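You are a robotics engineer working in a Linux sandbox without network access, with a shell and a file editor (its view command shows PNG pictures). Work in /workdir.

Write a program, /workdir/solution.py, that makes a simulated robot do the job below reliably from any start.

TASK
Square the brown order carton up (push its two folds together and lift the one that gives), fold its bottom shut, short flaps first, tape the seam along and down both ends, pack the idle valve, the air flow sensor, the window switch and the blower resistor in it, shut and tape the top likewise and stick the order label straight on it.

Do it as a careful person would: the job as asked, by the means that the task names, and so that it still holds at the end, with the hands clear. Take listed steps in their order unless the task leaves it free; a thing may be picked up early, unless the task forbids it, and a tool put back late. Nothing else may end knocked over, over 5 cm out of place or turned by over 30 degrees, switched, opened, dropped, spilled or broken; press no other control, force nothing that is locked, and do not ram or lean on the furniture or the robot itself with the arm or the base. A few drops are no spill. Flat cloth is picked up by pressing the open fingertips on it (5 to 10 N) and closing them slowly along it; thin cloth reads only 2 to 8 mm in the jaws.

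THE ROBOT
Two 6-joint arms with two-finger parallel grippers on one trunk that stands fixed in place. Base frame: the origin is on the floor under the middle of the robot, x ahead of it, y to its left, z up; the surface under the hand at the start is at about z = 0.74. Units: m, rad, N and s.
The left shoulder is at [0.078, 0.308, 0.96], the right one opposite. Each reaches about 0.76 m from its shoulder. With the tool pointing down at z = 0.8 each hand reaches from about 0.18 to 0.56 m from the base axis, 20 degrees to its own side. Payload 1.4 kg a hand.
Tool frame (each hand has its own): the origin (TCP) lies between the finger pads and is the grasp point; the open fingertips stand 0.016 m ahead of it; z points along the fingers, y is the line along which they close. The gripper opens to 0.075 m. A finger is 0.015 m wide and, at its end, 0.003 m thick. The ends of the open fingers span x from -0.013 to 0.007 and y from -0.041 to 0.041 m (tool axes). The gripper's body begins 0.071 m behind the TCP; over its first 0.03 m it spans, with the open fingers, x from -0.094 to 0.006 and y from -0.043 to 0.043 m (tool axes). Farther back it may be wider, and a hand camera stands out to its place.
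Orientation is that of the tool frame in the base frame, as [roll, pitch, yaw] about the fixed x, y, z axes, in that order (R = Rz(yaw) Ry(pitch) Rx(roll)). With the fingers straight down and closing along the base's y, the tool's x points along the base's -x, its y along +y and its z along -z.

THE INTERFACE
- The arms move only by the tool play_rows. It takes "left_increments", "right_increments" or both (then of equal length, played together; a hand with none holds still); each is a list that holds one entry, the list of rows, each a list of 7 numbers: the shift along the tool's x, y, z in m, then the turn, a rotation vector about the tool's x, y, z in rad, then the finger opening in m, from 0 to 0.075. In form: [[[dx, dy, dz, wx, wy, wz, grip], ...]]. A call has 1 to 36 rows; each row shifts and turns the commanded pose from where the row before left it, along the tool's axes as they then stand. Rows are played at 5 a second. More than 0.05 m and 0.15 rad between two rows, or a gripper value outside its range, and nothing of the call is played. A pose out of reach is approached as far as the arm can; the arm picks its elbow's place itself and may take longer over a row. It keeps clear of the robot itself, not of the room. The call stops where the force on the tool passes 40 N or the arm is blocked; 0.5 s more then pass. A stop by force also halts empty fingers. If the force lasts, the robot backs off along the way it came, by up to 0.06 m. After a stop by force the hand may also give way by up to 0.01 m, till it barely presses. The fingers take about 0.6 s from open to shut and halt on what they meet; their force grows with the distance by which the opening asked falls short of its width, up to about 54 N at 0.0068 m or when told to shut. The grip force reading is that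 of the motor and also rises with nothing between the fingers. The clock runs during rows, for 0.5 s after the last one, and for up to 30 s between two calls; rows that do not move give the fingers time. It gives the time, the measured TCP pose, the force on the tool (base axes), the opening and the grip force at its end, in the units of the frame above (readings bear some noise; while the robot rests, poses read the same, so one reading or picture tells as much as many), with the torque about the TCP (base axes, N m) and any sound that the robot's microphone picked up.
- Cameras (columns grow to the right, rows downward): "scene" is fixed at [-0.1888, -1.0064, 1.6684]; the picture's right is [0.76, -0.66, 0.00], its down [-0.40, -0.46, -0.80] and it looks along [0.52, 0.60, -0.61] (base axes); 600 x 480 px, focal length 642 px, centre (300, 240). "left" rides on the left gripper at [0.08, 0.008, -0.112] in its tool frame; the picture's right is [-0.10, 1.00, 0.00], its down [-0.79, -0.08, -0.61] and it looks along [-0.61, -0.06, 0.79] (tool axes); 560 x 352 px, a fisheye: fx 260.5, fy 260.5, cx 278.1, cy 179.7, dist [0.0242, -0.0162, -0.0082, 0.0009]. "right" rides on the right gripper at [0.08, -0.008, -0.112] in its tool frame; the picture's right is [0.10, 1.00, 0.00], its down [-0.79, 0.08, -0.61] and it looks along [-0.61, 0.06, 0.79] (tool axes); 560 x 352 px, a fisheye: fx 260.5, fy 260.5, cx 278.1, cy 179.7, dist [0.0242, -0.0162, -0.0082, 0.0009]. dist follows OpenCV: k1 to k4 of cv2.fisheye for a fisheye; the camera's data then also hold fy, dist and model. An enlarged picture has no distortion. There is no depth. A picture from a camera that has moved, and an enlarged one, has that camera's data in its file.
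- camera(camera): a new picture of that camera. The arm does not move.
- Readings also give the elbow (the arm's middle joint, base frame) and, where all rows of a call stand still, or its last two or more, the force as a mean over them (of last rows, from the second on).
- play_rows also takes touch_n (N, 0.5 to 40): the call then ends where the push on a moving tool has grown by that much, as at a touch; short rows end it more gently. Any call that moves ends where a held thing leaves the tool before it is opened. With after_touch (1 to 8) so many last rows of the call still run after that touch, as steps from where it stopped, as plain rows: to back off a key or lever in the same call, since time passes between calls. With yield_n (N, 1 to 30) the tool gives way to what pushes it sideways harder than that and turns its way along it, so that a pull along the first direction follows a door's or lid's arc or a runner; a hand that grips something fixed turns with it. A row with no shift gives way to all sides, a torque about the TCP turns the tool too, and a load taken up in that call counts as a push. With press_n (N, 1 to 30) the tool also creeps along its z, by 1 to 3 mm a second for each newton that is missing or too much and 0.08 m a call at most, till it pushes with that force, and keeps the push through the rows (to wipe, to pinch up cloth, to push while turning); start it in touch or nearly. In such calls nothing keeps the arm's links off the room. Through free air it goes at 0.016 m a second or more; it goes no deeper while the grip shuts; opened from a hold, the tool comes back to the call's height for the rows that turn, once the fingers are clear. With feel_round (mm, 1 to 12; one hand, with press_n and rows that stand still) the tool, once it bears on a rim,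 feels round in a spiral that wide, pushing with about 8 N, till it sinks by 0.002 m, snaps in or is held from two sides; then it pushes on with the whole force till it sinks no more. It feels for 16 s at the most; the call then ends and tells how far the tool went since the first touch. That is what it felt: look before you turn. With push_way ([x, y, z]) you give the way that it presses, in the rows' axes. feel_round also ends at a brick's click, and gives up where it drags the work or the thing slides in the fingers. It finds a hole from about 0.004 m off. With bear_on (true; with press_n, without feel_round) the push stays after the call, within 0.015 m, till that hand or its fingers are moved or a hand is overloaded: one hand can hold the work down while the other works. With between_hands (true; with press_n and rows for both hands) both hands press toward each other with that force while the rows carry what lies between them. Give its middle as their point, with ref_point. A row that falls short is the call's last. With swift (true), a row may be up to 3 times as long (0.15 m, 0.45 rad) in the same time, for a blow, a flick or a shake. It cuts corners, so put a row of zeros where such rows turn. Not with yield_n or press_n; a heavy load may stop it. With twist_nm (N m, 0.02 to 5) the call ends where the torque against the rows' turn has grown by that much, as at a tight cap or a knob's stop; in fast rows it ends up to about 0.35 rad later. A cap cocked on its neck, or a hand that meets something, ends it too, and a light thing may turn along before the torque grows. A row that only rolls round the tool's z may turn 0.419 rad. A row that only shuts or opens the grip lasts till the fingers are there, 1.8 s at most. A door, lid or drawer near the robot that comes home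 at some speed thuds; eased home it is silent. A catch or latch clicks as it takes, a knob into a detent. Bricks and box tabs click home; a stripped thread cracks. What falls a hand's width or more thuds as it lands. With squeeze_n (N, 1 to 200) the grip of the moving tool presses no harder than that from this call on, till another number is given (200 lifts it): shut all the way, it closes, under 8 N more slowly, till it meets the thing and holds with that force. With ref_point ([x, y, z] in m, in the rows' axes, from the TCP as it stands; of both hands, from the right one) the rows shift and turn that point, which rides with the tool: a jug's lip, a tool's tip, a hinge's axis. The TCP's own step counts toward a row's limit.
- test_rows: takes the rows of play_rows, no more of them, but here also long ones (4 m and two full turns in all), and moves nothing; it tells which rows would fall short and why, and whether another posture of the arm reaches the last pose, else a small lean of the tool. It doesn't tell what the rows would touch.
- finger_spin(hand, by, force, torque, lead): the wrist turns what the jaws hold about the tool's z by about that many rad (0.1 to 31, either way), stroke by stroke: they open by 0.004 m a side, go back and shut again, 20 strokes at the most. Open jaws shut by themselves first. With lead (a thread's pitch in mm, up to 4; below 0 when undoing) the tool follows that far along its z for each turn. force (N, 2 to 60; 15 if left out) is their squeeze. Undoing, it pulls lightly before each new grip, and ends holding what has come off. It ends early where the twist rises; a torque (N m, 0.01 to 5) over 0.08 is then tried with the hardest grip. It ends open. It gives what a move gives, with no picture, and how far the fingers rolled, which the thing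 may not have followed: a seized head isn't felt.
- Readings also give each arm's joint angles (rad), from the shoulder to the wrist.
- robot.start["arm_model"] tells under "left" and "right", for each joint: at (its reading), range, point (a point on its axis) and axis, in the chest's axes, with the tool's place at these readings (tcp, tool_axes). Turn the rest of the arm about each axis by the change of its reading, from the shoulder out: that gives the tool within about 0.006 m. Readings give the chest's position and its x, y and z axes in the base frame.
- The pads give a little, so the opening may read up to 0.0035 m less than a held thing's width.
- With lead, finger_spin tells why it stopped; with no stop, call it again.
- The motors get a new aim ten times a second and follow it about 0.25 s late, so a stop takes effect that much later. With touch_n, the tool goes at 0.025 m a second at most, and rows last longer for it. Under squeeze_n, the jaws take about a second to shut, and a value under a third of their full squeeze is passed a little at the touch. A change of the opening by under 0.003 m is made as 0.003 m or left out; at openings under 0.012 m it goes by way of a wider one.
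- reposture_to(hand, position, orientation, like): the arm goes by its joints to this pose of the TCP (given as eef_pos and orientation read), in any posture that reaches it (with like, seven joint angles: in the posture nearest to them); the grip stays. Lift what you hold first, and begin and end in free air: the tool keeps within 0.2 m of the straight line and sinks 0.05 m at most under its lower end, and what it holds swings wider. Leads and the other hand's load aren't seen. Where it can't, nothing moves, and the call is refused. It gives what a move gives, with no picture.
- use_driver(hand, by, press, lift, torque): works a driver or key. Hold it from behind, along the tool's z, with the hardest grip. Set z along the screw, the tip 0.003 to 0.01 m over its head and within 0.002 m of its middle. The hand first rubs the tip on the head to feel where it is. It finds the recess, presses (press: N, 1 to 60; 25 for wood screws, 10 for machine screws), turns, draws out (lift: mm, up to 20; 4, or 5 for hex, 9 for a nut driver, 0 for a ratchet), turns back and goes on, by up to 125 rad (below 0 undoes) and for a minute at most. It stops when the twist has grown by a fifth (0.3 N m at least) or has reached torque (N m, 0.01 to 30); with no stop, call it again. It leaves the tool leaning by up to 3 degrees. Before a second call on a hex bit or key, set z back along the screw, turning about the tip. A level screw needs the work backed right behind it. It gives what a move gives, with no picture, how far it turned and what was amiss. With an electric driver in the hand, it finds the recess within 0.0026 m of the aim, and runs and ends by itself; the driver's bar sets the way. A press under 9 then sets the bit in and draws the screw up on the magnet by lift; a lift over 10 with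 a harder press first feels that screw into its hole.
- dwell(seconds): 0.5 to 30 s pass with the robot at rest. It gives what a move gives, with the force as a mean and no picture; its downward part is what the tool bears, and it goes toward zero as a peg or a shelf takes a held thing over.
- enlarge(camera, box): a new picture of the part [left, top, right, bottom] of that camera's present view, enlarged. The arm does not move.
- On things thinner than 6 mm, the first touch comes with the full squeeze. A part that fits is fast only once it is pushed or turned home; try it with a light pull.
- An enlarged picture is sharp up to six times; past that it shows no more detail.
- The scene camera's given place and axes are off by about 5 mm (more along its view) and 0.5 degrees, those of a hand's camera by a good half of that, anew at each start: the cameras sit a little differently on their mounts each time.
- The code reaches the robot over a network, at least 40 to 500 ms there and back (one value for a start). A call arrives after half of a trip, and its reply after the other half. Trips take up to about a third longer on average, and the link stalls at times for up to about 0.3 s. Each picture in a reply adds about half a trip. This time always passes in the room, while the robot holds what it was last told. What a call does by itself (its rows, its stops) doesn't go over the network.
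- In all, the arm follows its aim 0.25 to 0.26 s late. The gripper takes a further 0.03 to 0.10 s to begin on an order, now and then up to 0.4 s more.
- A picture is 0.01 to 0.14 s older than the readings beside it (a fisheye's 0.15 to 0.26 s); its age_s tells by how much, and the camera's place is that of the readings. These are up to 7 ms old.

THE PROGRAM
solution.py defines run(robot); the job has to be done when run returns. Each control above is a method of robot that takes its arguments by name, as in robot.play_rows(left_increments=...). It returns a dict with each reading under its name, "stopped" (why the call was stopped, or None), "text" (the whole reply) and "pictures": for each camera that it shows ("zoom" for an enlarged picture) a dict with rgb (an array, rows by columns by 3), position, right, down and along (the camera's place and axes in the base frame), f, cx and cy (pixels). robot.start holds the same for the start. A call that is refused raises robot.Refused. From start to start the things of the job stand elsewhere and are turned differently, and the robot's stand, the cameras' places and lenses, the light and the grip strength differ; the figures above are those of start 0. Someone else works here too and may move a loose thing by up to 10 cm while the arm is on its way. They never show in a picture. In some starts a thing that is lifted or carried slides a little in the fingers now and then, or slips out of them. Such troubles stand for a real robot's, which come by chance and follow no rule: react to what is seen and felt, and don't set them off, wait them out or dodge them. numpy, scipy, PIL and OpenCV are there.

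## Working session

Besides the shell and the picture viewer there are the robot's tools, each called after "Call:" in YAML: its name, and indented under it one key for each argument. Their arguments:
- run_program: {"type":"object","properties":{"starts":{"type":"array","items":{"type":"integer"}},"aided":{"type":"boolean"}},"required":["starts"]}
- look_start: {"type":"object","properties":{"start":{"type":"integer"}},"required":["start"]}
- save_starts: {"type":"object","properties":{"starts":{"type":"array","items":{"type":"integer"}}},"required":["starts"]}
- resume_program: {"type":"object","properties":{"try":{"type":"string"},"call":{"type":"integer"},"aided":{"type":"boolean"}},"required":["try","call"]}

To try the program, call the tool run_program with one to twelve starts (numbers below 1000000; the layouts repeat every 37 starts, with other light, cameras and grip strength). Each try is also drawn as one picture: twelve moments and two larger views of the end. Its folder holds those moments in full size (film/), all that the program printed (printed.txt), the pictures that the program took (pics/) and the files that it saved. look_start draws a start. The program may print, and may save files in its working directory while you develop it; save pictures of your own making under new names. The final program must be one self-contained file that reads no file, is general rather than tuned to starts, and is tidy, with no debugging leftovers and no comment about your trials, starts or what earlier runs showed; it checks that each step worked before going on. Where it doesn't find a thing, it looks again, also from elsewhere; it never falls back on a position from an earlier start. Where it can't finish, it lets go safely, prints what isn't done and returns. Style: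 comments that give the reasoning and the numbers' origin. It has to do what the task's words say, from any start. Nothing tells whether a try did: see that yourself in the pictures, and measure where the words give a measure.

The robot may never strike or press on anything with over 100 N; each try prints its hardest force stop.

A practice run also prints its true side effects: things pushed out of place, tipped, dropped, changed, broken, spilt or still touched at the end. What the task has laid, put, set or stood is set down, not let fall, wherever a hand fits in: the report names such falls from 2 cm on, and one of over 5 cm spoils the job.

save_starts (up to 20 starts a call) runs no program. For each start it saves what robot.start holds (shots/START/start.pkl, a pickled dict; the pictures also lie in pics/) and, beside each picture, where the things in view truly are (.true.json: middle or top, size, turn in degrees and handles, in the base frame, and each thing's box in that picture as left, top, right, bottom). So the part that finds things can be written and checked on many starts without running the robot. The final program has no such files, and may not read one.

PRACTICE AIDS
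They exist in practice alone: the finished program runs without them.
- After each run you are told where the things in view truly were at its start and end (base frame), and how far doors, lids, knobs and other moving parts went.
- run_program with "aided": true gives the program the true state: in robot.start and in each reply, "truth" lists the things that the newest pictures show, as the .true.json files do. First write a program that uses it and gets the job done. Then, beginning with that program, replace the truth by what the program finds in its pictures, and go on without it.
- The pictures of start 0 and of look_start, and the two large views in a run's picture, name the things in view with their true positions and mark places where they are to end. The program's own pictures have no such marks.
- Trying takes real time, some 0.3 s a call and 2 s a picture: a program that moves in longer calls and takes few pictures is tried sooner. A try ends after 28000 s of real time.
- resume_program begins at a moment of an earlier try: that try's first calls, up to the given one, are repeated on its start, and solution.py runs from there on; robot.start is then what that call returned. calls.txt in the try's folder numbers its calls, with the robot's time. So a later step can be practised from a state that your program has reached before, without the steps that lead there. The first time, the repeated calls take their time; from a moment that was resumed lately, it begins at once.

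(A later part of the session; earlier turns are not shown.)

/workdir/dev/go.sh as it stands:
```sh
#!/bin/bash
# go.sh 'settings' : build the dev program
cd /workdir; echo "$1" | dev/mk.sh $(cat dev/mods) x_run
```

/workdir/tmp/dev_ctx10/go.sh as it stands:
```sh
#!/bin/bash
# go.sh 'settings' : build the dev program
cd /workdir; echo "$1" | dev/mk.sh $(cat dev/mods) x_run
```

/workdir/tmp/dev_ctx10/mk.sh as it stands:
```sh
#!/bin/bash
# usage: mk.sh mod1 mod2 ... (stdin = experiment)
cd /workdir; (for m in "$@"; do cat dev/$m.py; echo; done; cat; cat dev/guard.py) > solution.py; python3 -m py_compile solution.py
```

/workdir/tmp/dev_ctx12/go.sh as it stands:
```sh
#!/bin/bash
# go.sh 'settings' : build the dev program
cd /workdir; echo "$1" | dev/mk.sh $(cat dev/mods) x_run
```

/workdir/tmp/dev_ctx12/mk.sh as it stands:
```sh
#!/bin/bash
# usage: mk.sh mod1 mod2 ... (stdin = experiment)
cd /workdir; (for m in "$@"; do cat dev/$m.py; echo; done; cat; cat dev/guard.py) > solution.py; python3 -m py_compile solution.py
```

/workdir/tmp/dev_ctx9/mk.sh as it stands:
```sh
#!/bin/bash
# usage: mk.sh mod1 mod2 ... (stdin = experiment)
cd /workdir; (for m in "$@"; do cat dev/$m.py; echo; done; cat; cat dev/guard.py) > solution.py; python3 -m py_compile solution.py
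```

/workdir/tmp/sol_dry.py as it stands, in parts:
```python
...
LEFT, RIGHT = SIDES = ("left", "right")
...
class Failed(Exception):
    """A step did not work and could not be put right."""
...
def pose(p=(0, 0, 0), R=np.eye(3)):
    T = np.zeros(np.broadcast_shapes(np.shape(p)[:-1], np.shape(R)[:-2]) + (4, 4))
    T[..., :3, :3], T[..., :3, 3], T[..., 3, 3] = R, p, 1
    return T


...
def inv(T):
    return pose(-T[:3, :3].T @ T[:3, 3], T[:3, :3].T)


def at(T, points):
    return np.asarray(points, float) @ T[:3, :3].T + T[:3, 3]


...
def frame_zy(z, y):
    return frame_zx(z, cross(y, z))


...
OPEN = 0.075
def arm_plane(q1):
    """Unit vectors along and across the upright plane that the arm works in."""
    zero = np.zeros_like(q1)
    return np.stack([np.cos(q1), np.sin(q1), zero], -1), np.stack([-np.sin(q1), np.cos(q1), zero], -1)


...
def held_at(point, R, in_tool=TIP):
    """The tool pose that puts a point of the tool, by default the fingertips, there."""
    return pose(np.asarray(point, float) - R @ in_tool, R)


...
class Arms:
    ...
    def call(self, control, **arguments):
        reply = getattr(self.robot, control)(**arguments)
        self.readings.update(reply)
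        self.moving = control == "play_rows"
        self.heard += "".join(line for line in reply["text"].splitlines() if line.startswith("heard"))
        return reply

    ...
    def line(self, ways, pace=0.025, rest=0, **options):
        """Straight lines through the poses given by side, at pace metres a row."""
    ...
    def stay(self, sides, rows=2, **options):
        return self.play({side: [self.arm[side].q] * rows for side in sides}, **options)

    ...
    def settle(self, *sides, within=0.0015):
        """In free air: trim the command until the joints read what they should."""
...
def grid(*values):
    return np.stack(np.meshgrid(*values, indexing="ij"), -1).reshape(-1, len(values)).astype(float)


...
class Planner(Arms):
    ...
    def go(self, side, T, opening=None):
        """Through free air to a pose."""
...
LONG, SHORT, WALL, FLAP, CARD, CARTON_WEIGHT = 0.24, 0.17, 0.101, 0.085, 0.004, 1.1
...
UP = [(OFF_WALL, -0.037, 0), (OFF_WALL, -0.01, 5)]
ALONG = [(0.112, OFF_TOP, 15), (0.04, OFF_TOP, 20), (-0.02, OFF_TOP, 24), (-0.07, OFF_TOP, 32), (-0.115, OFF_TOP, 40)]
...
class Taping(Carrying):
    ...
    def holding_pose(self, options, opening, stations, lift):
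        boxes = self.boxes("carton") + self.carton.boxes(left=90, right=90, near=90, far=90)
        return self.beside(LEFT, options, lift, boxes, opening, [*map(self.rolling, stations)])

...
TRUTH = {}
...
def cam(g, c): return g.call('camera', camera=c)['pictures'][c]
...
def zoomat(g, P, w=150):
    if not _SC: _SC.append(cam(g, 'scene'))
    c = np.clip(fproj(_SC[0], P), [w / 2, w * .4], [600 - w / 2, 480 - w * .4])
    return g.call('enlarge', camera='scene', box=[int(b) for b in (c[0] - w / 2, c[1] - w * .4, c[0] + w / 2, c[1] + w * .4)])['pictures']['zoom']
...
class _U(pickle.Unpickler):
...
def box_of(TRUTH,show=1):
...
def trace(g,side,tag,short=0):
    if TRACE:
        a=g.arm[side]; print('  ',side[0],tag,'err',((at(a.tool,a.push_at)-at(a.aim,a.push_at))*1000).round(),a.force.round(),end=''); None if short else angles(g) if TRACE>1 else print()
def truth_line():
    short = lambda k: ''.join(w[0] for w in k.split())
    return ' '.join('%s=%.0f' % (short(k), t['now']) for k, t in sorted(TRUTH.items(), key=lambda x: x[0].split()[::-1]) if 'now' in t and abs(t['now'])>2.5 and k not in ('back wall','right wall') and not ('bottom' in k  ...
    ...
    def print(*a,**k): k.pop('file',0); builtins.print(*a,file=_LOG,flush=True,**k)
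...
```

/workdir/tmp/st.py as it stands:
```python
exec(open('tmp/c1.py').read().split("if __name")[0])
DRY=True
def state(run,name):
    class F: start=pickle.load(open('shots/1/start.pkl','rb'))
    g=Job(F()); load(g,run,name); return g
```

```bash
cd /workdir && for d in runs/081*; do echo $d; grep -v "^    \|^  File\|^Trace" $d/log.txt | tail -7 | cut -c1-170; done; grep -n "gun" tmp/e1.py | cut -c1-250; grep -h -A3 "draw in" runs/082_start{42,47,41,62,64,66}/log.txt | cut -c1-150
```

```text
runs/081_start10
   l on err [-4.  1. -6.] [ 1. -0.  7.]
   l there err [ 9. -2. -4.] [ 6. -2.  2.]
gun [ 0.6516 -0.6217] [ 0.6023 -0.6137]
drag right[0.36] [(50, 2, 43), (45, 2, 43), (45, 3, 42), (40, 3, 42)]
   r on err [ -4.  -1. -15.] [-1.  0. 14.]
   r there err [ -0.   3. -10.] [1. 2. 8.]
  gun match 0.97 [ 0.614 -0.609  0.764] [-18. -11.  -4.] -0.3
runs/081_start29
   l on err [ 1. -1. -1.] [0. 0. 9.]
   l there err [10. -4.  0.] [-5.  3.  6.]
gun [ 0.5809 -0.7031] [ 0.5322 -0.6918]
drag right[0.36] [(50, -3, -42), (45, -3, -42), (40, -2, -43), (35, -1, -43)]
   r on err [ -6.   3. -14.] [-1. -0. 18.]
   r there err [ 12.   7. -12.] [-3.  4. 12.]
  gun match 0.98 [ 0.538 -0.682  0.76 ] [-29. -25. -10.] -2.1
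runs/081_start4
   l on err [ -5.   0. -13.] [ 4. -4.  6.]
   l there err [  2.  -2. -10.] [-6.  5.  2.]
gun [ 0.3985 -0.7888] [ 0.3526 -0.7689]
drag right[0.18] [(35, -3, -41), (30, -2, -41), (25, -1, -42), (20, -1, -43)]
   r on err [ -8.   5. -10.] [-2.  6. 18.]
   r there err [24. -7. -7.] [-0.  4. 10.]
  gun match 0.99 [ 0.369 -0.763  0.762] [10.  8. -5.] 1.7
17:    goal=pose(.05*unit((FOOT[RIGHT]-g.gun[:3,3])*(1,0.3,0)))@g.gun; print('gun',g.gun[:2,3],goal[:2,3]); tr(['red tape gun'])
18:    g.drag(g.gun,goal,{RIGHT:(.015,.003,GUN_HALF)},g.solids['gun']); g.look_for_gun(); tr(['red tape gun'])
  draw in: 170.8 to 1.2, reach 0.2 [-0.025  0.1    0.   ]
drag right[   0.23 1103.08] [(40, 4, 40), (30, 2, 42), (20, 0, 44)]
   r there err [-11.  23.  -7.] [ 3. -7. 12.]
  gun match 0.98 [ 0.433 -0.649  0.763] [ 9.  4. -5.] 0.8
--
  draw in: 8.8 to 2.5, reach 0.1 [-0.075  0.025  0.   ]
drag right[   0.07 1079.06] [(15, 2, 38), (10, 1, 41), (5, 0, 45)]
   r there err [11.  3. 11.] [8. 1. 8.]
  parts [83] 0.465 -0.038 y34 m0.80 | 0.495 0.138 y-47 m0.86 | 0.535 0.039 y-14 m0.46 | 0.710 0.090 y-69 m0.12
--
  draw in: 19.7 to 2.7, reach 0.4 [-0.025  0.     0.   ]
drag left[   0.38 1025.  ] [(49, 18, -3), (44, 18, -3), (44, 18, -4)]
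   l there err [-7. -1. -3.] [ 4. -2.  5.]
  parts [360] 0.523 0.216 y-72 m0.93 | 0.524 0.378 y53 m0.84 | 0.378 0.367 y37 m0.71
--
  draw in: 19.7 to 3.9, reach 0.4 [-0.025  0.     0.   ]
drag left[   0.39 1025.  ] [(49, 18, -3), (49, 18, -3), (44, 18, -4)]
   l there err [-6. -0. -4.] [-6.  4.  9.]
  parts [373] 0.523 0.216 y-72 m0.93 | 0.524 0.378 y54 m0.83 | 0.378 0.367 y38 m0.71
--
  draw in: 19.7 to 3.3, reach 0.4 [-0.025  0.     0.   ]
drag left[   0.39 1025.  ] [(48, 21, 40), (48, 21, 39), (43, 21, 38)]
   l there err [-9.  1. -3.] [-4.  4.  5.]
  parts [387] 0.319 -0.085 y-80 m0.45 | 0.299 0.056 y-80 m0.63 | 0.526 0.215 y-73 m0.91 | 0.525 0.374 y54 m0.86 | 0.681 0.082 y17 m0.47 | 0.385 0.366 
```

View /workdir/runs/082_start81/film/10_220s.png

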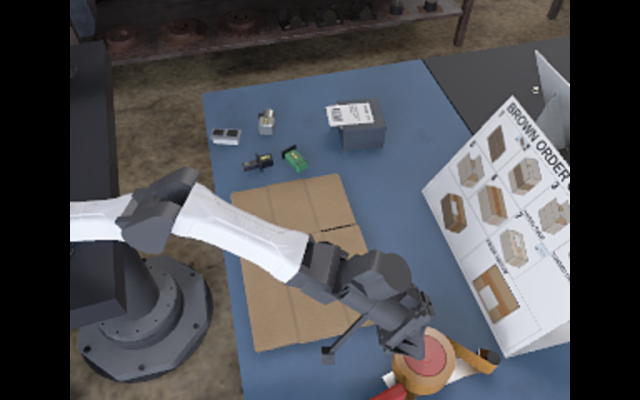

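```bash
cd /workdir && cat > dev/sum.sh <<'E'
#!/bin/bash
# sum.sh rundir... : steps and troubles of each run on one line
for d in "$@"; do echo -n "${d##*start}: "; grep -h "^==\|MISSED\|Failed\|Missed\|SAVED held\|SAVED short\|^quarter\|^shove\|^drag r\|^drag l\|thud" $d/log.txt | sed -E 's/^== ([0-9]+).*\[([0-9]+)\].*/|\1@\2/; s/SAVED (held|short).*/\1/; s/^(quarter|shove|drag).*/\1/; s/MISSED (.{0,34}).*/M(\1)/; s/.*(Failed|Missed): (.{0,40}).*/F(\2)/; s/.*\[([0-9]+)\].*thud.*/thud\1/' | grep -v raise | uniq -c | awk '{n=$1; $1=""; printf "%s%s", $0, (n>1?"x" n:"")}'; echo; done
E
chmod +x dev/sum.sh; dev/sum.sh runs/082_*; cat tmp/rv.py; cat dev/m_view.py
```

```text
37:  |0@0 |1@29 F(the tape gun is not in sight)
41:  |0@0 |1@29 |2@59 dragx4 |3@120 |4@150 short |5@229 held thud265 shove F(the carton does not stand as it should)
42:  |0@0 |1@29 |2@29 dragx2 |3@74 |4@88 short |5@159 drag held |6@260 shovex2 quarter |7@296 |8@404 short M(stopped in row 10 (left hand): the) F(stopped in row 10 (left hand): the force) F(the carton does not stand as it should)
47:  |0@0 |1@29 |2@59 dragx4 |3@121 |4@136 M(stopped in row 11 (right hand): th)x2 short |5@303 held |6@388 shove quarterx2 |7@434 |8@551 short |9@627 held F(the tape gun is not in sight)
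50:  |0@0 |1@29 |2@29 |3@54 |4@83 short |5@149 heldx2 |6@304 shovex3 quarterx2 |7@361 |8@479 short |9@545 held |10@612 |11@639 |12@667
53:  |0@0 |1@29 |2@29 dragx8 |3@129 |4@192 short |5@259 held |6@342 shovex2 quarterx2 M(the right arm finds no clear way) quarterx12 F(the carton cannot be turned over)
60:  |0@0 |1@29 |2@29 dragx6 |3@111 |4@128 short |5@194 held thud240 M(stopped in row 32 (right hand): th) dragx2 M(stopped in row 4 (right hand): the) held thud334 M(stopped in row 5 (right hand): the) shovex6 held shove held M(stopped in row 7 (right hand): the) drag held |6@629 shove quarter shovex2 quarterx4 M(the right arm cannot reach) quarter M(the right arm cannot reach) quarter M(the right arm cannot reach) quarter F(the right arm cannot reach)
62:  |0@0 |1@29 |2@29 dragx2 |3@73 drag |4@117 short |5@181 heldx2 M(stopped in row 1 (right hand): the) held |6@436 shovex2 quarter shove quarterx6 F(the carton does not stand as it should)
64:  |0@0 |1@29 |2@29 |3@55 |4@71 short |5@135 shove held |6@233 shovex2 quarterx5 |7@336 dragx3 M(a part has been moved)x2 |8@556 short |9@621 held |10@686 F(the tape gun is not in sight)
66:  |0@0 |1@29 |2@29 dragx2 |3@72 |4@88 short |5@152 shove held M(stopped in row 5 (left hand): the ) F(the carton does not stand as it should)
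81:  |0@0 |1@29 drag M(stopped in row 8 (right hand): the) drag M(stopped in row 9 (right hand): the) drag M(stopped in row 9 (right hand): the) drag F(stopped in row 9 (right hand): the force)
83:  |0@0 |1@29 |2@29 dragx2 |3@73 |4@103 short |5@167 held |6@249 shove quarter |7@273 M(stopped in row 2 (right hand): the) |8@445 short |9@511 held |10@574 |11@600 |12@635
exec(open('tmp/st.py').read())
import re,glob
def views_before(d,n,count,g):
    """the last count hand views up to call n"""
    calls=[l for l in open(d+'/calls.txt').read().split('\n') if l.strip()]; k=0; files=[]
    pics=sorted([f for f in glob.glob(d+'/pics/*.png') if '/000_' not in f],key=lambda f:int(f.split('/')[-1].split('_')[0]))
    cams=[l for l in calls if re.search(r'camera|enlarge',l)]
    num=lambda l:int(re.search(r'\d+',l)[0])
    sel=[f for f,l in zip(pics,cams) if num(l)<=n][-count:]; views=[]
    for f in sel:
        p=loadpic(f); side=f.split('_')[-1][:-4]; v=View(side,p); a=g.arm[side]
        nominal=g.eye[side][0]@inv(a.mount); q=inverse(side,v.frame@inv(nominal))[0]; a.sliding=np.zeros(6); q=q+a.unread(q)
        v.joints,v.frame=q,forward(side,q)@g.eye[side][0]; v.hide(*body_balls(side,q,0)); v.mark_table(g.outline,g.table); views.append(v)
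    return views

# ------------------------------------------------------------------ pictures
# Things are told apart by their warmth, the logarithm of red over blue, which shade hardly
# changes. Counted from the blue table's, it is 0.35 for grey, 0.73 for card and over 1.1 for the gun.

class View:
    """One picture. Its frame has x to the right, y down and z along the view."""

    ANGLES = np.linspace(0, 1.3, 400)

    def __init__(self, name, picture):
        self.name, self.rgb = name, np.ascontiguousarray(picture["rgb"])
        self.frame = pose(picture["position"], frame_zx(picture["along"], picture["right"]))
        self.focal = np.array([picture["f"], picture["fy"]])
        self.centre = np.array([picture["cx"], picture["cy"]])
        self.radii = self.ANGLES * np.polyval([*picture["dist"][::-1], 1], self.ANGLES ** 2)
        self.all_rays = np.float32(self.rays(np.indices(self.rgb.shape[:2])[::-1].transpose(1, 2, 0)))
        self.hidden = self.all_rays[..., 2] < 0.5         # the fisheye's picture ends 60 degrees off its axis
        self.read_colours()

    def read_colours(self):
        logs = np.log(cv2.GaussianBlur(np.float32(self.rgb), (0, 0), 0.6) + 10)
        warmth, light = logs[..., 0] - logs[..., 2], logs.mean(-1)
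        blue = (warmth < -0.27) & ~self.hidden
        # The cameras balance their colours as they go; where no table is in sight its usual values serve.
        table = (np.median(warmth[blue]), np.median(light[blue])) if blue.sum() > 3000 else (-0.4, 4.85)
        self.warmth, self.light = warmth - table[0], light - table[1]
        self.off_table = np.zeros_like(blue)
        self.green = logs[..., 1] - (logs[..., 0] + logs[..., 2]) / 2

    def evidence(self, stuff):
        """For each pixel, from 1 if it surely shows that stuff to -1 if surely not."""
        if stuff == "card":
            sure = np.minimum((self.warmth - 0.53) / 0.1, np.maximum(1.2 - self.warmth, 0) / 0.1)
        elif stuff == "gun":
            sure = np.minimum((self.warmth - 0.53) / 0.1, np.where(self.off_table, (self.warmth - 0.93) / 0.15, 1).clip(0))
        elif stuff == "tape":
            sure = (self.warmth - 0.88) / 0.1
        elif stuff == "red":
            sure = np.minimum((self.warmth - 0.8) / 0.1, (-self.green - 0.12) / 0.08)
        elif stuff == "paper":
            sure = np.minimum((self.light - 0.2) / 0.1, (0.2 - np.abs(self.warmth - 0.36)) / 0.06)
            sure = cv2.morphologyEx(sure, cv2.MORPH_CLOSE, np.ones((7, 7)))       # over the print
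        else:                                             # anything but the table
            black = np.minimum((-self.light - 0.75) / 0.2, (self.warmth - 0.09) / 0.06)
            sure = np.maximum.reduce([(self.warmth - 0.17) / 0.08, (self.green - 0.12) / 0.05, black])
        if stuff == "part":                               # none of the four is brown, but for the yellow numbers on them
            sure = np.minimum(sure, cv2.morphologyEx((0.58 - self.warmth) / 0.08, cv2.MORPH_CLOSE, np.ones((21, 21))))
        if stuff in ("card", "gun"):
            # Blur takes about a pixel off these outlines.
            sure = cv2.dilate(sure, cv2.getStructuringElement(cv2.MORPH_CROSS, (3, 3)))
        return np.float32(np.clip(sure, -1, np.where(self.off_table, 0.25, 1))) * ~self.hidden

    def mark_table(self, outline, height):
        """The floor is as brown as the card, so what is not seen against the table proves little."""
        corners = (np.c_[outline, np.full(len(outline), height)] - self.frame[:3, 3]) @ self.frame[:3, :3]
        self.off_table = (self.all_rays @ np.float32(cross(corners, np.roll(corners, -1, 0)).T) > 0).any(-1)

    def project(self, points):
        local = (np.asarray(points) - self.frame[:3, 3]) @ self.frame[:3, :3]
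        radius = np.interp(np.arctan2(length(local[..., :2]), local[..., 2]), self.ANGLES, self.radii)
        return unit(local[..., :2]) * radius[..., None] * self.focal + self.centre

    def rays(self, pixels):
        """In the camera's own axes."""
        flat = (np.asarray(pixels) - self.centre) / self.focal
        angle = np.interp(length(flat), self.radii, self.ANGLES)[..., None]
        return np.concatenate([unit(flat) * np.sin(angle), np.cos(angle)], -1)

    def sample(self, image, points, beyond=0):
        """An image of this picture's size, read where a sheet of points appears."""
        return cv2.remap(np.float32(image), np.float32(self.project(points)), None, cv2.INTER_LINEAR, borderValue=beyond)

    def hide(self, centres, radii):
        """Mark what these balls cover; those that hold the camera itself cover nothing."""
        local = (centres - self.frame[:3, 3]) @ self.frame[:3, :3]
        ahead = length(local) > radii + 0.05
        cones = np.arcsin((radii[ahead] + 0.004) / length(local[ahead]))
        self.hidden |= (self.all_rays @ np.float32(unit(local[ahead]).T) > np.float32(np.cos(cones))).any(-1)

    def hide_boxes(self, boxes, margin=0.006, nearer=np.inf):
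        for box in boxes:
            self.hidden |= box.entry(self.frame[:3, 3], self.all_rays @ self.frame[:3, :3].T, margin) < nearer


class Patch:
    """A view's evidence round a point, as a camera without distortion would show it."""

    def __init__(self, view, stuff, point, radius):
        way = point - view.frame[:3, 3]
        self.frame = pose(view.frame[:3, 3], frame_zx(way, view.frame[:3, 0]))
        self.half = int(np.clip(radius / 0.0012, 70, 180))
        self.focal = self.half / np.tan(np.arcsin(min(radius / length(way), 0.82)))
        rows, columns = (np.indices((2 * self.half, 2 * self.half)) - self.half) / self.focal
        rays = np.dstack([columns, rows, np.ones_like(rows)])
        # Each pixel counts as much as it covers of the real picture, but no more than from 0.4 m away.
        self.evidence = view.sample(view.evidence(stuff), at(self.frame, rays))
        self.evidence *= (view.focal[0] / self.focal * min(length(way) / 0.4, 1)) ** 2 / length(rays) ** 3

    def under(self, solids):
        """The evidence within the outline of some convex solids, each given by its corners."""
        mask = np.zeros(self.evidence.shape, np.uint8)
        for corners in solids:
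            local = (corners - self.frame[:3, 3]) @ self.frame[:3, :3]
            pixels = local[:, :2] / np.maximum(local[:, 2:], 0.01) * self.focal + self.half
            cv2.fillConvexPoly(mask, cv2.convexHull(np.int32(16 * pixels)), 1, shift=4)
        return self.evidence[mask.view(bool)]


def agreement(evidence):
    return evidence.sum() / (np.abs(evidence).sum() + 30)


def fit(patches, model, guess, spread, rounds=20):
    """The numbers for which a model's outline holds the most evidence, found by ever narrower trials.
    Also gives the mean evidence within that outline: near 1 if the thing is really there."""
    random, count = np.random.default_rng(0), 12 + 4 * len(guess)
    middle, shape = np.zeros(len(guess)), np.eye(len(guess))

    def evidence(steps):
        solids = model(*(guess + steps * spread))
        return np.concatenate([patch.under(solids) for patch in patches])

    for _ in range(rounds):
        trials = random.multivariate_normal(middle, shape, count)
        best = trials[np.argsort([10 * steps @ steps - evidence(steps).sum() for steps in trials])[:count // 4]]
        shape = 0.55 * shape + 0.45 * (best - middle).T @ (best - middle) / len(best)
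        middle = best.mean(0)
    return guess + middle * spread, agreement(evidence(middle))


def patches_of(views, stuff, point, radius, most=5):
    """Of the views that show the most of that stuff there."""
    patches = [Patch(view, stuff, np.asarray(point), radius) for view in views]
    return sorted(patches, key=lambda patch: -patch.under([point + radius * Box.SIGNS / 3]).clip(0).sum())[:most]


def corners_of(boxes):
    return [box.corners() for box in boxes]
```

```bash
cd /workdir && cat > dev/tp.py <<'E'
"""tp.py rundirs: one line for each strip"""
import sys,re
for d in sys.argv[1:]:
    L=open(d+'/log.txt').read().split('\n')
    for i,l in enumerate(L):
        if 'SAVED held' in l:
            out=d.split('start')[1]+'@'+l.split()[4]+':'
            for m in L[i+1:]:
                if 'roller' in m: out+=' (%s)'%','.join(str(int(float(v))) for v in re.search(r'roller \[(.*?)\]',m)[1].split())
                elif 'heard' in m: out+=' '+''.join({'rip':'r','snap':'S','thud':'T'}.get(w,w) for w in re.findall(r'rip|snap|thud|crack|click',m))
                elif 'MISSED' in m: out+=' M(%s)'%m[7:110]
                elif 'out of reach' in m: out+=' REACH'
                elif 'seen [' in m: out+=' => '+m.split('match')[1][:6]+m.split('moved')[1][:90]; break
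            print(out)
E
python3 dev/tp.py runs/082_*
```

```text
41@251: (124,3,-37) (114,-5,-19) (126,-8,5) (106,-24,15) T (-51,-21,-26) (-80,8,6) (-106,15,29) (-79,-34,27) (-69,-37,21) (-59,-41,-7) (-62,-34,-29) (-64,-23,-35) (-66,-13,-40) (-68,-5,-44) (-71,3,-51) =>  0.884 [-131.  219.] | true 
42@220: r (131,1,-38) r (129,-3,-15) r (110,-2,12) rr (47,-2,12) rr (-20,1,12) rrr (-68,-1,13) rr (-113,-1,13) r (-130,-2,-10) r (-131,-1,-26) (-131,-1,-26) (-128,1,-25) S (-127,4,-25) =>  0.984 [10. -2.] | true rbf=92 lw=88 [ 4.  0. -7.] 0.9
47@347: r (129,0,-37) r (128,-3,-20) r r (109,0,12) rr (45,-6,12) rr (-21,0,13) rrr (-73,1,12) rr (-116,0,12) r (-130,1,-3) r (-129,-1,-25) (-129,-1,-25) (-127,-1,-27) S (-128,0,-27) =>  0.983 [3. 5.] | true rbf=95 lw=89 [-11.  -3.  -4.] 0.3
47@650: r (127,2,-36) r (126,-1,-13) (106,-3,9) (43,-3,10) S (-18,-1,10) (-74,0,10) (-119,2,10) (-108,-12,-4) (-103,-6,-6) (-103,-6,-6) (-99,-1,-4) =>  0.952 [ 13. -30.] | true btf=47 ftf=52 ltf=88 rtf=91 lw=90 [-11.  -4.  -3.] -2.1
50@193: r (131,3,-32) r (130,1,-8) (111,-1,16) (44,-2,15) S (-21,-2,15) (-73,0,15) (-131,-2,-1) (-102,-18,2) r (-97,-17,-5) (-97,-17,-5) (-91,-10,-2) (-88,-3,0) (-89,-4,-15) (-87,0,-13) (-85,6,-14) S =>  0.974 [ 40. -48.] | true bbf=46 fbf=53 rbf=88 lw=88 [-7.  0. -2.] 0.5
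50@258: r (133,0,-35) r (132,-3,-14) r (111,-3,13) rr (42,-4,12) r rr (-20,-2,12) rr (-75,0,12) rr (-130,2,5) r (-129,-5,-9) r (-129,0,-19) r (-129,3,-40) (-128,6,-40) S (-128,9,-40) =>  0.974 [-4. -3.] | true lw=88 [-6. -0. -2.] 0.5
50@568: r (131,-4,-44) r (130,1,-15) r (115,0,11) rr (49,-6,11) rr (-16,-1,12) rrr (-71,1,12) rr (-129,0,4) r (-129,-9,-15) r (-130,-3,-29) r (-129,-1,-36) (-129,1,-36) S (-130,5,-38) =>  0.979 [3. 3.] | true btf=90 ftf=90 ltf=90 rtf=90 lw=89 [-6. -1. -1.] -0.3
53@303: r (133,2,-37) r (131,-4,-14) r (110,0,11) rrr (46,-2,11) rr (-18,1,12) rrr (-70,1,13) rr (-113,0,14) r (-131,-1,-13) r (-131,0,-28) (-131,0,-28) (-125,1,-25) S (-125,4,-26) =>  0.982 [8. 6.] | true rbf=93 lw=88 [ 2.  5. -9.] 1.4
60@239: T M(stopped in row 32 (right hand): the held thing left the tool; the commanded pose is now the measured on) =>  0.981 [-12. -26.] | true bbf=53 fbf=41 lw=88 [-14.   5.  -5.] 3.0
60@317: r (117,-4,-39) r (97,-6,-17) (111,-25,-10) (53,-34,-23) (-46,-22,-25) (-95,0,-11) T (-143,8,-4) S (-95,-23,7) (-91,-24,-5) (-91,-24,-5) (-87,-23,-15) M(stopped in row 5 (right hand): the held thing left the tool; the commanded pose is now the measured one) =>  0.499 [-153.  166.] | true bbf=47 fbf=45 lw=88 [-22. -82.  -6.] 68.3
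60@431: (133,-1,-35) (131,1,-8) (113,-3,14) (45,-5,14) (-21,-1,15) (-74,1,15) (-130,-1,-1) (-100,-22,5) (-96,-22,-7) (-96,-21,-52) (-90,-19,-55) (-88,-15,-58) (-87,-10,-58) (-84,-6,-60) (-83,-1,-61) =>  0.983 [ 37. -56.] | true bbf=53 fbf=42 lw=88 [-6.  7. -5.] 0.4
60@509: M(stopped in row 7 (right hand): the held thing left the tool; the commanded pose is now the measured one) =>  0.976 [4. 3.] | true bbf=53 fbf=51 lw=88 [-4.  0. -5.] 0.9
60@578: r (120,-1,-39) r (115,-3,-16) r (115,-2,17) rr (48,-2,17) rr (-10,-3,17) rr (-60,-3,18) rr (-105,-3,19) r REACH (-122,15,47) (-119,11,29) r (-65,-21,17) r (-50,-18,15) r (-39,-17,14) (-33,-11,12) r (-29,-4,12) (-26,6,12) rr r S =>  0.992 [  9. -12.] | true bbf=87 fbf=87 lw=88 [ -2. -10.  -5.] 2.5
62@225: r (131,0,-38) rr (130,-1,-12) (112,6,17) rr (46,-5,17) rr (-16,-1,18) rrr (-72,0,18) rr (-115,1,18) r (-135,-4,-15) (-135,0,-28) (-135,2,-69) (-126,1,-66) (-125,4,-63) (-131,11,-61) (-135,18,-59) (-138,25,-55) S =>  0.972 [15. -5.] | true lw=88 [-12. -14.  -5.] -1.5
62@295: r (134,0,-32) r (132,-5,-10) r (110,-2,19) rr (46,-4,19) rr (-18,0,20) rr (-72,1,20) rr (-119,2,20) r (-135,-5,-10) (-134,-2,-18) (-135,3,-59) (-132,5,-57) (-129,12,-50) (-130,19,-43) (-131,28,-38) (-132,36,-34) S =>  0.973 [5. 1.] | true lw=88 [-13. -13.  -5.] -1.1
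62@391: r (134,-1,-41) r (132,-4,-19) r (112,-2,15) rr (48,-6,15) rr (-19,-1,16) rrr (-74,-1,16) rr (-119,2,17) r (-128,-13,-11) (-129,-6,-21) r (-129,-1,-36) (-126,1,-35) S (-128,5,-35) =>  0.972 [ 4. -0.] | true lw=88 [-12. -14.  -5.] -1.1
64@190: r (128,2,-35) r (126,-1,-13) r (106,-2,11) rr (41,-3,11) rr (-22,-1,12) rrr (-76,-1,12) rr (-123,2,13) r (-133,1,-8) r (-133,3,-22) r (-133,4,-39) r (-130,5,-36) S (-131,7,-37) =>  0.949 [ 2. -1.] | true lw=88 [  8. -12.  -5.] -1.7
64@643: r (134,-1,-36) r (132,-1,-10) r (109,-4,7) rr (36,-6,8) rr (-26,-3,9) rrr (-82,2,10) rr (-135,-3,-6) (-131,-3,-11) r (-131,0,-26) r (-132,1,-44) (-130,2,-42) S (-131,3,-42) =>  0.966 [10.  6.] | true btf=90 ftf=90 ltf=90 rtf=90 lw=89 [  8. -11.  -4.] -2.1
66@206: (135,1,-38) (129,-2,-15) (128,-9,8) (112,-38,7) M(stopped in row 5 (left hand): the force on the tool passed its limit at 40 N (the readings are from aft) =>  -0.00 [-234.   60.] | true bbf=50 fbf=48 lbf=87 rbf=92 lw=90 [ 25. -56.  58.] 23.1
83@206: r (132,1,-34) r (131,-3,-14) r (107,-5,9) rr (40,-5,9) rr (-26,0,11) rr (-79,3,11) rrr (-135,-2,-4) (-131,1,-6) r (-131,2,-19) r (-131,4,-37) r (-129,4,-35) S (-129,6,-36) =>  0.980 [ 5. -2.] | true lw=88 [ 2.  1. -9.] 1.1
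83@532: r (132,2,-35) r (131,0,-12) r (106,-4,11) rr (40,-1,12) rr (-24,1,13) rr (-75,0,13) rr (-132,2,5) r (-132,0,-10) r (-132,2,-26) r (-132,2,-38) (-131,3,-37) S (-132,5,-39) =>  0.985 [7. 2.] | true btf=90 ftf=90 ltf=90 rtf=90 lw=89 [ 2.  4. -7.] 0.6
```

View /workdir/runs/082_start66/film.png

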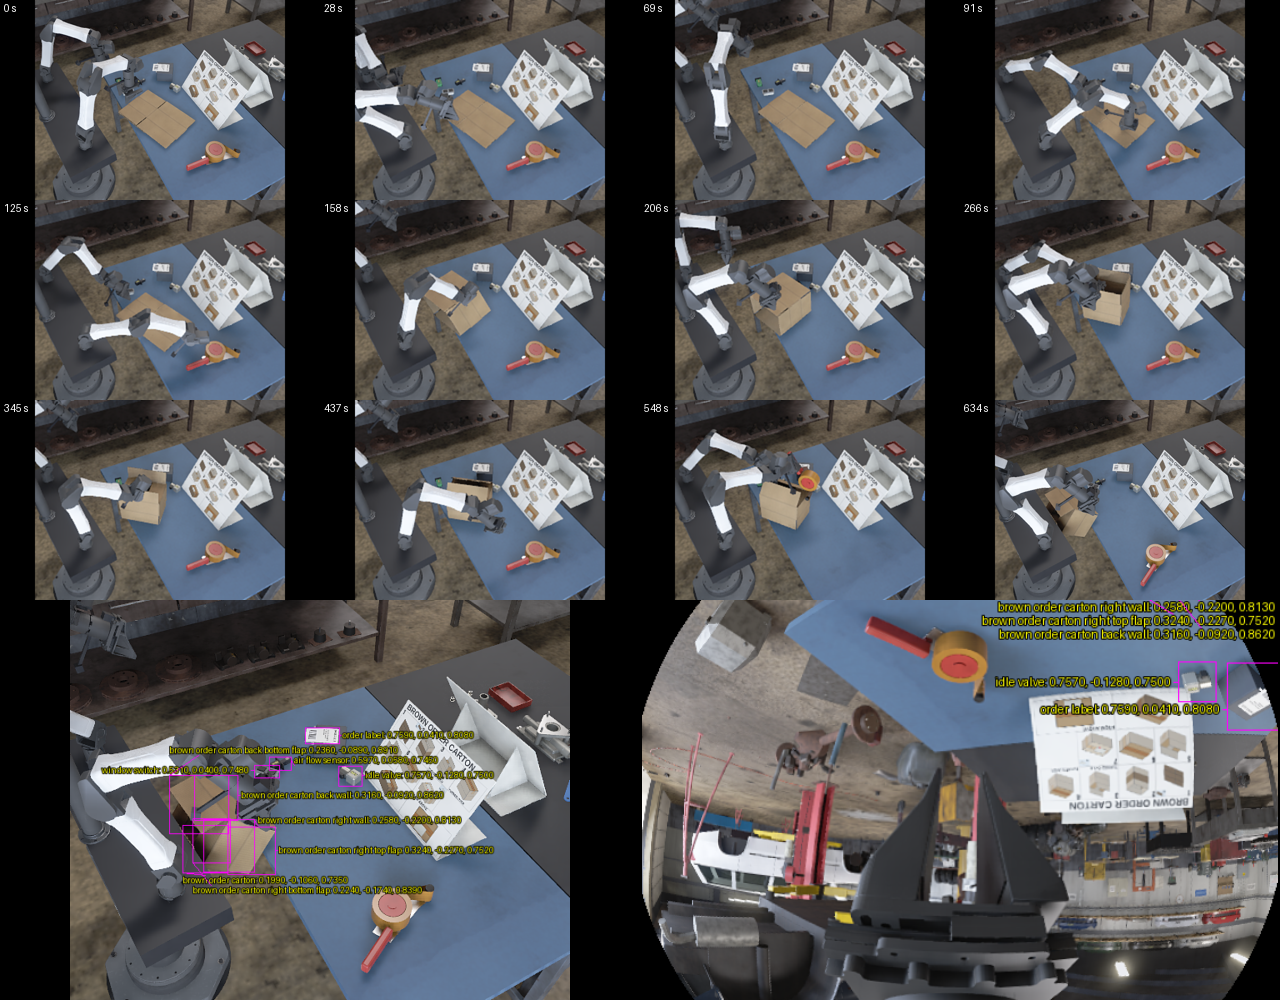

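```bash
cd /workdir && for s in 66 41; do sed -n '/^== 5/,/MISSED\|thud/p' runs/082_start$s/log.txt | cut -c1-170 | tail -22; done
```

```text
  seen [161] t=427 match 0.964 [ 0.517 -0.216  0.857] yaw -48.7 shear 0.1 moved [15.  8.] | true bbf=51 fbf=39 lbf=88 rbf=93 lw=89 [ -2. -23. -12.] -3.7
  work cost 3.3
workplace right[3.47] [(63, 55, -23)]
  gun match 0.95 [ 0.573 -0.699  0.75 ] [-31. -29. -11.] -1.2
lay_gun_ready right[0.57] [(4, 14, 106)]
shift_gun right[0.21] [(39, 24, -26)]
  handle 0.63 1136.4542
  [177] gap 0.0217 roller [ 545. -228. -115.] F [-1.  1. -8.] gun-true None 
   r down 0.0217 err [ 2.  2. 12.] [-1.  0. -0.]
  gun match 0.96 [ 0.477 -0.661  0.75 ] [-31. -21. -11.] -2.6
  handle 0.60 1108.148
  [200] gap 0.0217 roller [ 409. -210. -120.] F [ 3.  1. -6.] gun-true None 
SAVED gun0 after call 200 t=506
beside left[   0.3  1051.21] [(45, 0, 0)]
SAVED held0 after call 206 t=518
  [213] gap 0.0217 roller [135.   1. -38.] F [13.  4. -2.] gun-true None 
  [214] gap 0.0220 roller [129.  -2. -15.] F [12.  4. -3.] gun-true None 
  [218] gap 0.0217 roller [128.  -9.   8.] F [4. 3. 1.] gun-true None 
  [219] gap 0.0220 roller [112. -38.   7.] F [12.  1.  1.] gun-true None 
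beside left[   1.3  1028.14] [(51, -56, 12)]
   >> [224] stopped in row 5 (left hand): the force on the tool passed its limit at 40 N (the readings are from after the stop); the commanded pose is now the measured on
MISSED stopped in row 5 (left hand): the force on the tool passed its limit at 40 N (the readings are from after the stop); the commanded pose is now the measured one
== 5 taping the bottom [229] t=596
  work cost 1.9
workplace right[2.35] [(59, 60, -27)]
  gun match 0.93 [ 0.327 -0.785  0.764] [ 9.  2. -5.] 3.5
  handle 0.13 1114.2047
  [245] gap 0.0217 roller [ 477. -294. -117.] F [-0. -0. -7.] gun-true None 
SAVED gun0 after call 245 t=634
beside left[   0.35 1051.05] [(45, 0, 0)]
SAVED held0 after call 251 t=647
  [257] gap 0.0217 roller [124.   3. -37.] F [12.  2. -3.] gun-true None 
  [258] gap 0.0217 roller [114.  -5. -19.] F [10.  0. -3.] gun-true None 
  [262] gap 0.0217 roller [126.  -8.   5.] F [ 3.  1. -1.] gun-true None 
  [263] gap 0.0217 roller [106. -24.  15.] F [11. -0.  1.] gun-true None 
beside left[   1.28 1028.77] [(50, -56, 12)]
   >> [265] heard: thud
```

```bash
cd /workdir && ls runs/082_start41/film runs/082_start66/film; sed -n 200,224p runs/082_start66/calls.txt | tr '\n' ';' | sed 's/ play_rows//g'; python3 -c "
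import cv2,numpy as np,glob
a=cv2.imread(glob.glob('runs/082_start66/film/10*')[0])[60:300,130:450]
cv2.imwrite('tmp/a.png',cv2.resize(a,None,fx=3,fy=3,interpolation=cv2.INTER_CUBIC))"
```

```text
runs/082_start41/film:
00_0s.png
01_29s.png
02_69s.png
03_103s.png
04_138s.png
05_179s.png
06_233s.png
07_319s.png
08_405s.png
09_574s.png
10_714s.png
11_832s.png

runs/082_start66/film:
00_0s.png
01_28s.png
02_69s.png
03_91s.png
04_125s.png
05_158s.png
06_206s.png
07_266s.png
08_345s.png
09_437s.png
10_548s.png
11_634s.png
200 506.1 s;201 510.5 s;202 511.7 s;203 512.8 s;204 513.9 s;205 516.5 s;206 518.0 s;207 526.3 s;208 527.8 s;209 529.1 s;210 530.2 s;211 531.4 s;212 533.3 s;213 534.9 s;214 537.0 s;215 538.7 s;216 541.2 s;217 542.6 s;218 544.1 s;219 548.5 s;220 551.0 s;221 554.3 s;222 556.1 s;223 557.8 s;224 559.4 s;
```

View /workdir/tmp/a.png

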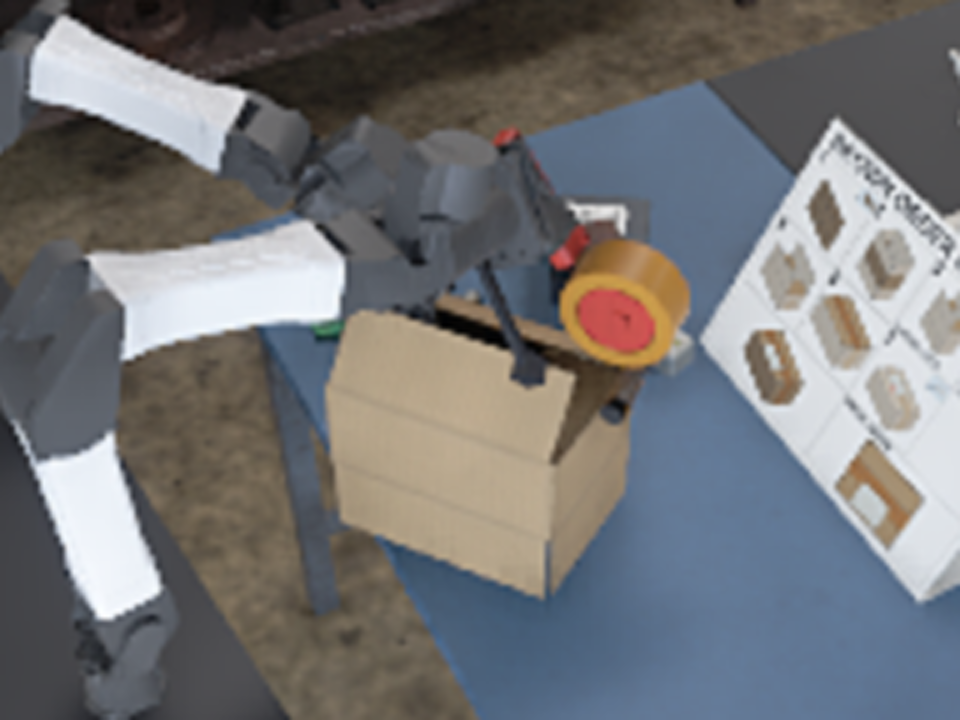

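```bash
cd /workdir && cat > tmp/e2.py <<'E'
def shot(g,tag):
    trace(g,LEFT,tag); a=zoomat(g,at(g.carton.frame,(-.03,0,0)),210)['rgb']; b=cam(g,LEFT)['rgb']; print('     ',truth_line(),end=''); box_of(TRUTH)
    IMS.append(np.vstack([cv2.resize(a,(400,320)),cv2.resize(b,(400,251))])[...,::-1]); cv2.imwrite('x.png',np.hstack(IMS))
IMS=[]
def hold_flaps(self):
    along, skew, lean, turned = grid((-0.08, -0.06, -0.04), range(-20, 21, 10), range(-30, 61, 5), (1, -1)).T
    way, lean = arm_plane(np.radians(skew)), np.radians(lean)[:, None]
    R = frame_zy(np.sin(lean) * way[0] - np.cos(lean) * Z, turned[:, None] * way[1])
    T = self.holding_pose(self.carton.frame @ held_at(along[:, None] * X + CARD / 2 * Z, R), OPEN, UP + ALONG[:2], 0.06)
    print((inv(self.carton.frame)@T).round(3))
    self.go(LEFT, pose(0.07 * Z) @ T, OPEN)
    self.settle(LEFT); shot(self,'above')
    self.line({LEFT: pose(.04*Z)@T}, pace=0.008, push={LEFT: -4.3 * Z}); shot(self,'half')
    self.line({LEFT: T}, pace=0.008, push={LEFT: -10 * Z}); shot(self,'down')
    self.stay([LEFT], 4, push={LEFT: -16 * Z}); shot(self,'16')
    raise Failed('x')
Taping.hold_flaps=hold_flaps
def FIX(g): g.to_workplace=g.fetch_gun=lambda *a:None
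E
dev/go.sh "$(cat tmp/e2.py)
RESUME=('082_start66','gun0'); FIRST=5"
```

```text
(no output)
```

Call:
resume_program:
  try: "082_start66"
  call: 200
  aided: true

```text
start 66: the program crashed; ended at 506 s after 0 calls; force stops 0; side effects: wj tape gun is still touched; picture: runs/083_start66/film.png
truly, at the start (base frame, m): brown order carton middle [0.499, -0.179, 0.734], turned -76.0 degrees; idle valve middle [0.757, -0.128, 0.75], turned 103.0 degrees; brown order carton inside top [0.456, -0.189, 0.821], turned -76.0 degrees; air flow sensor middle [0.597, 0.058, 0.745], turned 2.0 degrees; window switch middle [0.475, 0.014, 0.748], turned -21.0 degrees; blower resistor middle [0.468, 0.131, 0.747], turned -107.0 degrees; order label middle [0.759, 0.041, 0.808], turned -128.0 degrees; brown order carton left bottom flap middle [0.404, -0.165, 0.741], turned to 0.0 degrees (shut 90.0, open 0.0); brown order carton front bottom flap middle [0.408, -0.201, 0.734], turned to 0.0 degrees (shut 90.0, open 0.0); brown order carton left wall middle [0.491, -0.144, 0.741], turned to 2.0 degrees (shut 90.0, open 0.0); brown order carton back bottom flap middle [0.448, -0.366, 0.744], turned to 0.0 degrees (shut 90.0, open 0.0); brown order carton left top flap middle [0.578, -0.123, 0.741], turned to 0.0 degrees (shut 90.0, open 0.0); brown order carton back wall middle [0.539, -0.344, 0.744], turned to 178.0 degrees (shut 90.0, open 0.0); brown order carton front top flap middle [0.59, -0.157, 0.734], turned to 0.0 degrees (shut 90.0, open 0.0); brown order carton back top flap middle [0.63, -0.322, 0.744], turned to 0.0 degrees (shut 90.0, open 0.0)
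truly, at the end (base frame, m): brown order carton middle [0.457, -0.254, 0.869], turned -44.0 degrees; idle valve middle [0.757, -0.128, 0.75], turned 103.0 degrees; brown order carton inside top [0.518, -0.192, 0.913], turned -44.0 degrees; air flow sensor middle [0.597, 0.058, 0.745], turned 2.0 degrees; window switch middle [0.475, 0.014, 0.748], turned -21.0 degrees; blower resistor middle [0.468, 0.131, 0.747], turned -107.0 degrees; order label middle [0.759, 0.041, 0.808], turned -128.0 degrees; red tape gun middle [0.508, -0.64, 0.791], turned 23.0 degrees; brown order carton right top flap middle [0.606, -0.279, 0.779], turned to 0.1 degrees (shut 90.0, open 0.0); brown order carton front top flap middle [0.457, -0.254, 0.775], turned to 1.1 degrees (shut 90.0, open 0.0); brown order carton right wall middle [0.606, -0.279, 0.869], turned to 88.6 degrees (shut 90.0, open 0.0)
truly, parts that move: brown order carton left bottom flap turns from 90 (shut) to 0 (open) degrees: 0 at the start, 0 to 119.5 on the way, 87.9 at the end; brown order carton front bottom flap turns from 90 (shut) to 0 (open) degrees: 0 at the start, -1.5 to 90.3 on the way, 39.2 at the end; brown order carton left wall turns from 90 (shut) to 0 (open) degrees: 2 at the start, 2 to 135 on the way, 88.6 at the end; brown order carton back bottom flap turns from 90 (shut) to 0 (open) degrees: 0 at the start, -8.5 to 90.3 on the way, 50.7 at the end; brown order carton left top flap turns from 90 (shut) to 0 (open) degrees: 0 at the start, -0.1 to 0 on the way, -0.1 at the end; brown order carton back wall turns from 90 (shut) to 0 (open) degrees: 178 at the start, 45 to 178 on the way, 91.4 at the end; brown order carton front top flap turns from 90 (shut) to 0 (open) degrees: 0 at the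 start, -2.8 to 6.5 on the way, 1.1 at the end; brown order carton back top flap turns from 90 (shut) to 0 (open) degrees: 0 at the start, -2.4 to 6.6 on the way, 0.9 at the end
Traceback (most recent call last):
  File "solution.py", line 2615, in run
    g.persist(steps[k][1]); save(g,'s%d'%(k+1) if k else 'found')
    ~~~~~~~~~^^^^^^^^^^^^^
  File "solution.py", line 2439, in persist
    return step()
  File "solution.py", line 2079, in tape_seam
    self.fetch_gun(); save(self, 'gun%d' % self.packed)
                      ~~~~^^^^^^^^^^^^^^^^^^^^^^^^^^^^^
  File "solution.py", line 2512, in save
    _P(open(name + '.pkl', 'wb')).dump(({k: v for k, v in g.__dict__.items() if k not in ('robot', 'patches')}, extra, NCALL[0])); print('SAVED', name, 'after call', NCALL[0], 't=%.0f' % g.readings['clock'])
    ~~~~~~~~~~~~~~~~~~~~~~~~~~~~~~~~~~^^^^^^^^^^^^^^^^^^^^^^^^^^^^^^^^^^^^^^^^^^^^^^^^^^^^^^^^^^^^^^^^^^^^^^^^^^^^^^^^^^^^^^^^^^^
AttributeError: Can't get local object 'FIX.<locals>.<lambda>'
```

```bash
cd /workdir; d=$(ls -d runs/083*); head -24 $d/log.txt | cut -c1-150; cp $d/x.png tmp/a.png
```

```text
== 5 taping the bottom [200] t=506
Traceback (most recent call last):
  File "solution.py", line 2615, in run
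    g.persist(steps[k][1]); save(g,'s%d'%(k+1) if k else 'found')
    ~~~~~~~~~^^^^^^^^^^^^^
  File "solution.py", line 2439, in persist
    return step()
  File "solution.py", line 2079, in tape_seam
    self.fetch_gun(); save(self, 'gun%d' % self.packed)
                      ~~~~^^^^^^^^^^^^^^^^^^^^^^^^^^^^^
  File "solution.py", line 2512, in save
    _P(open(name + '.pkl', 'wb')).dump(({k: v for k, v in g.__dict__.items() if k not in ('robot', 'patches')}, extra, NCALL[0])); print('SAVED', name
    ~~~~~~~~~~~~~~~~~~~~~~~~~~~~~~~~~~^^^^^^^^^^^^^^^^^^^^^^^^^^^^^^^^^^^^^^^^^^^^^^^^^^^^^^^^^^^^^^^^^^^^^^^^^^^^^^^^^^^^^^^^^^^
AttributeError: Can't get local object 'FIX.<locals>.<lambda>'
cp: cannot stat 'runs/083_start66/x.png': No such file or directory
```

View /workdir/tmp/a.png

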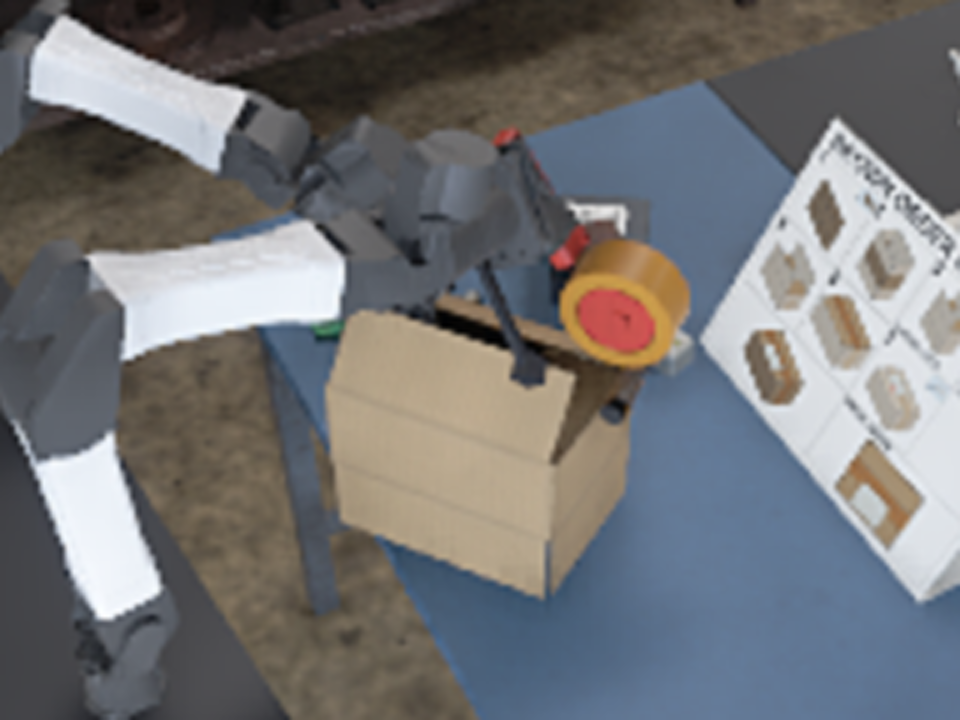

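```bash
cd /workdir && sed -i 's/def FIX(g): g.to_workplace=g.fetch_gun=/def FIX(g): Job.to_workplace=Job.fetch_gun=/' tmp/e2.py && dev/go.sh "$(cat tmp/e2.py)
RESUME=('082_start66','gun0'); FIRST=5"
```

```text
(no output)
```

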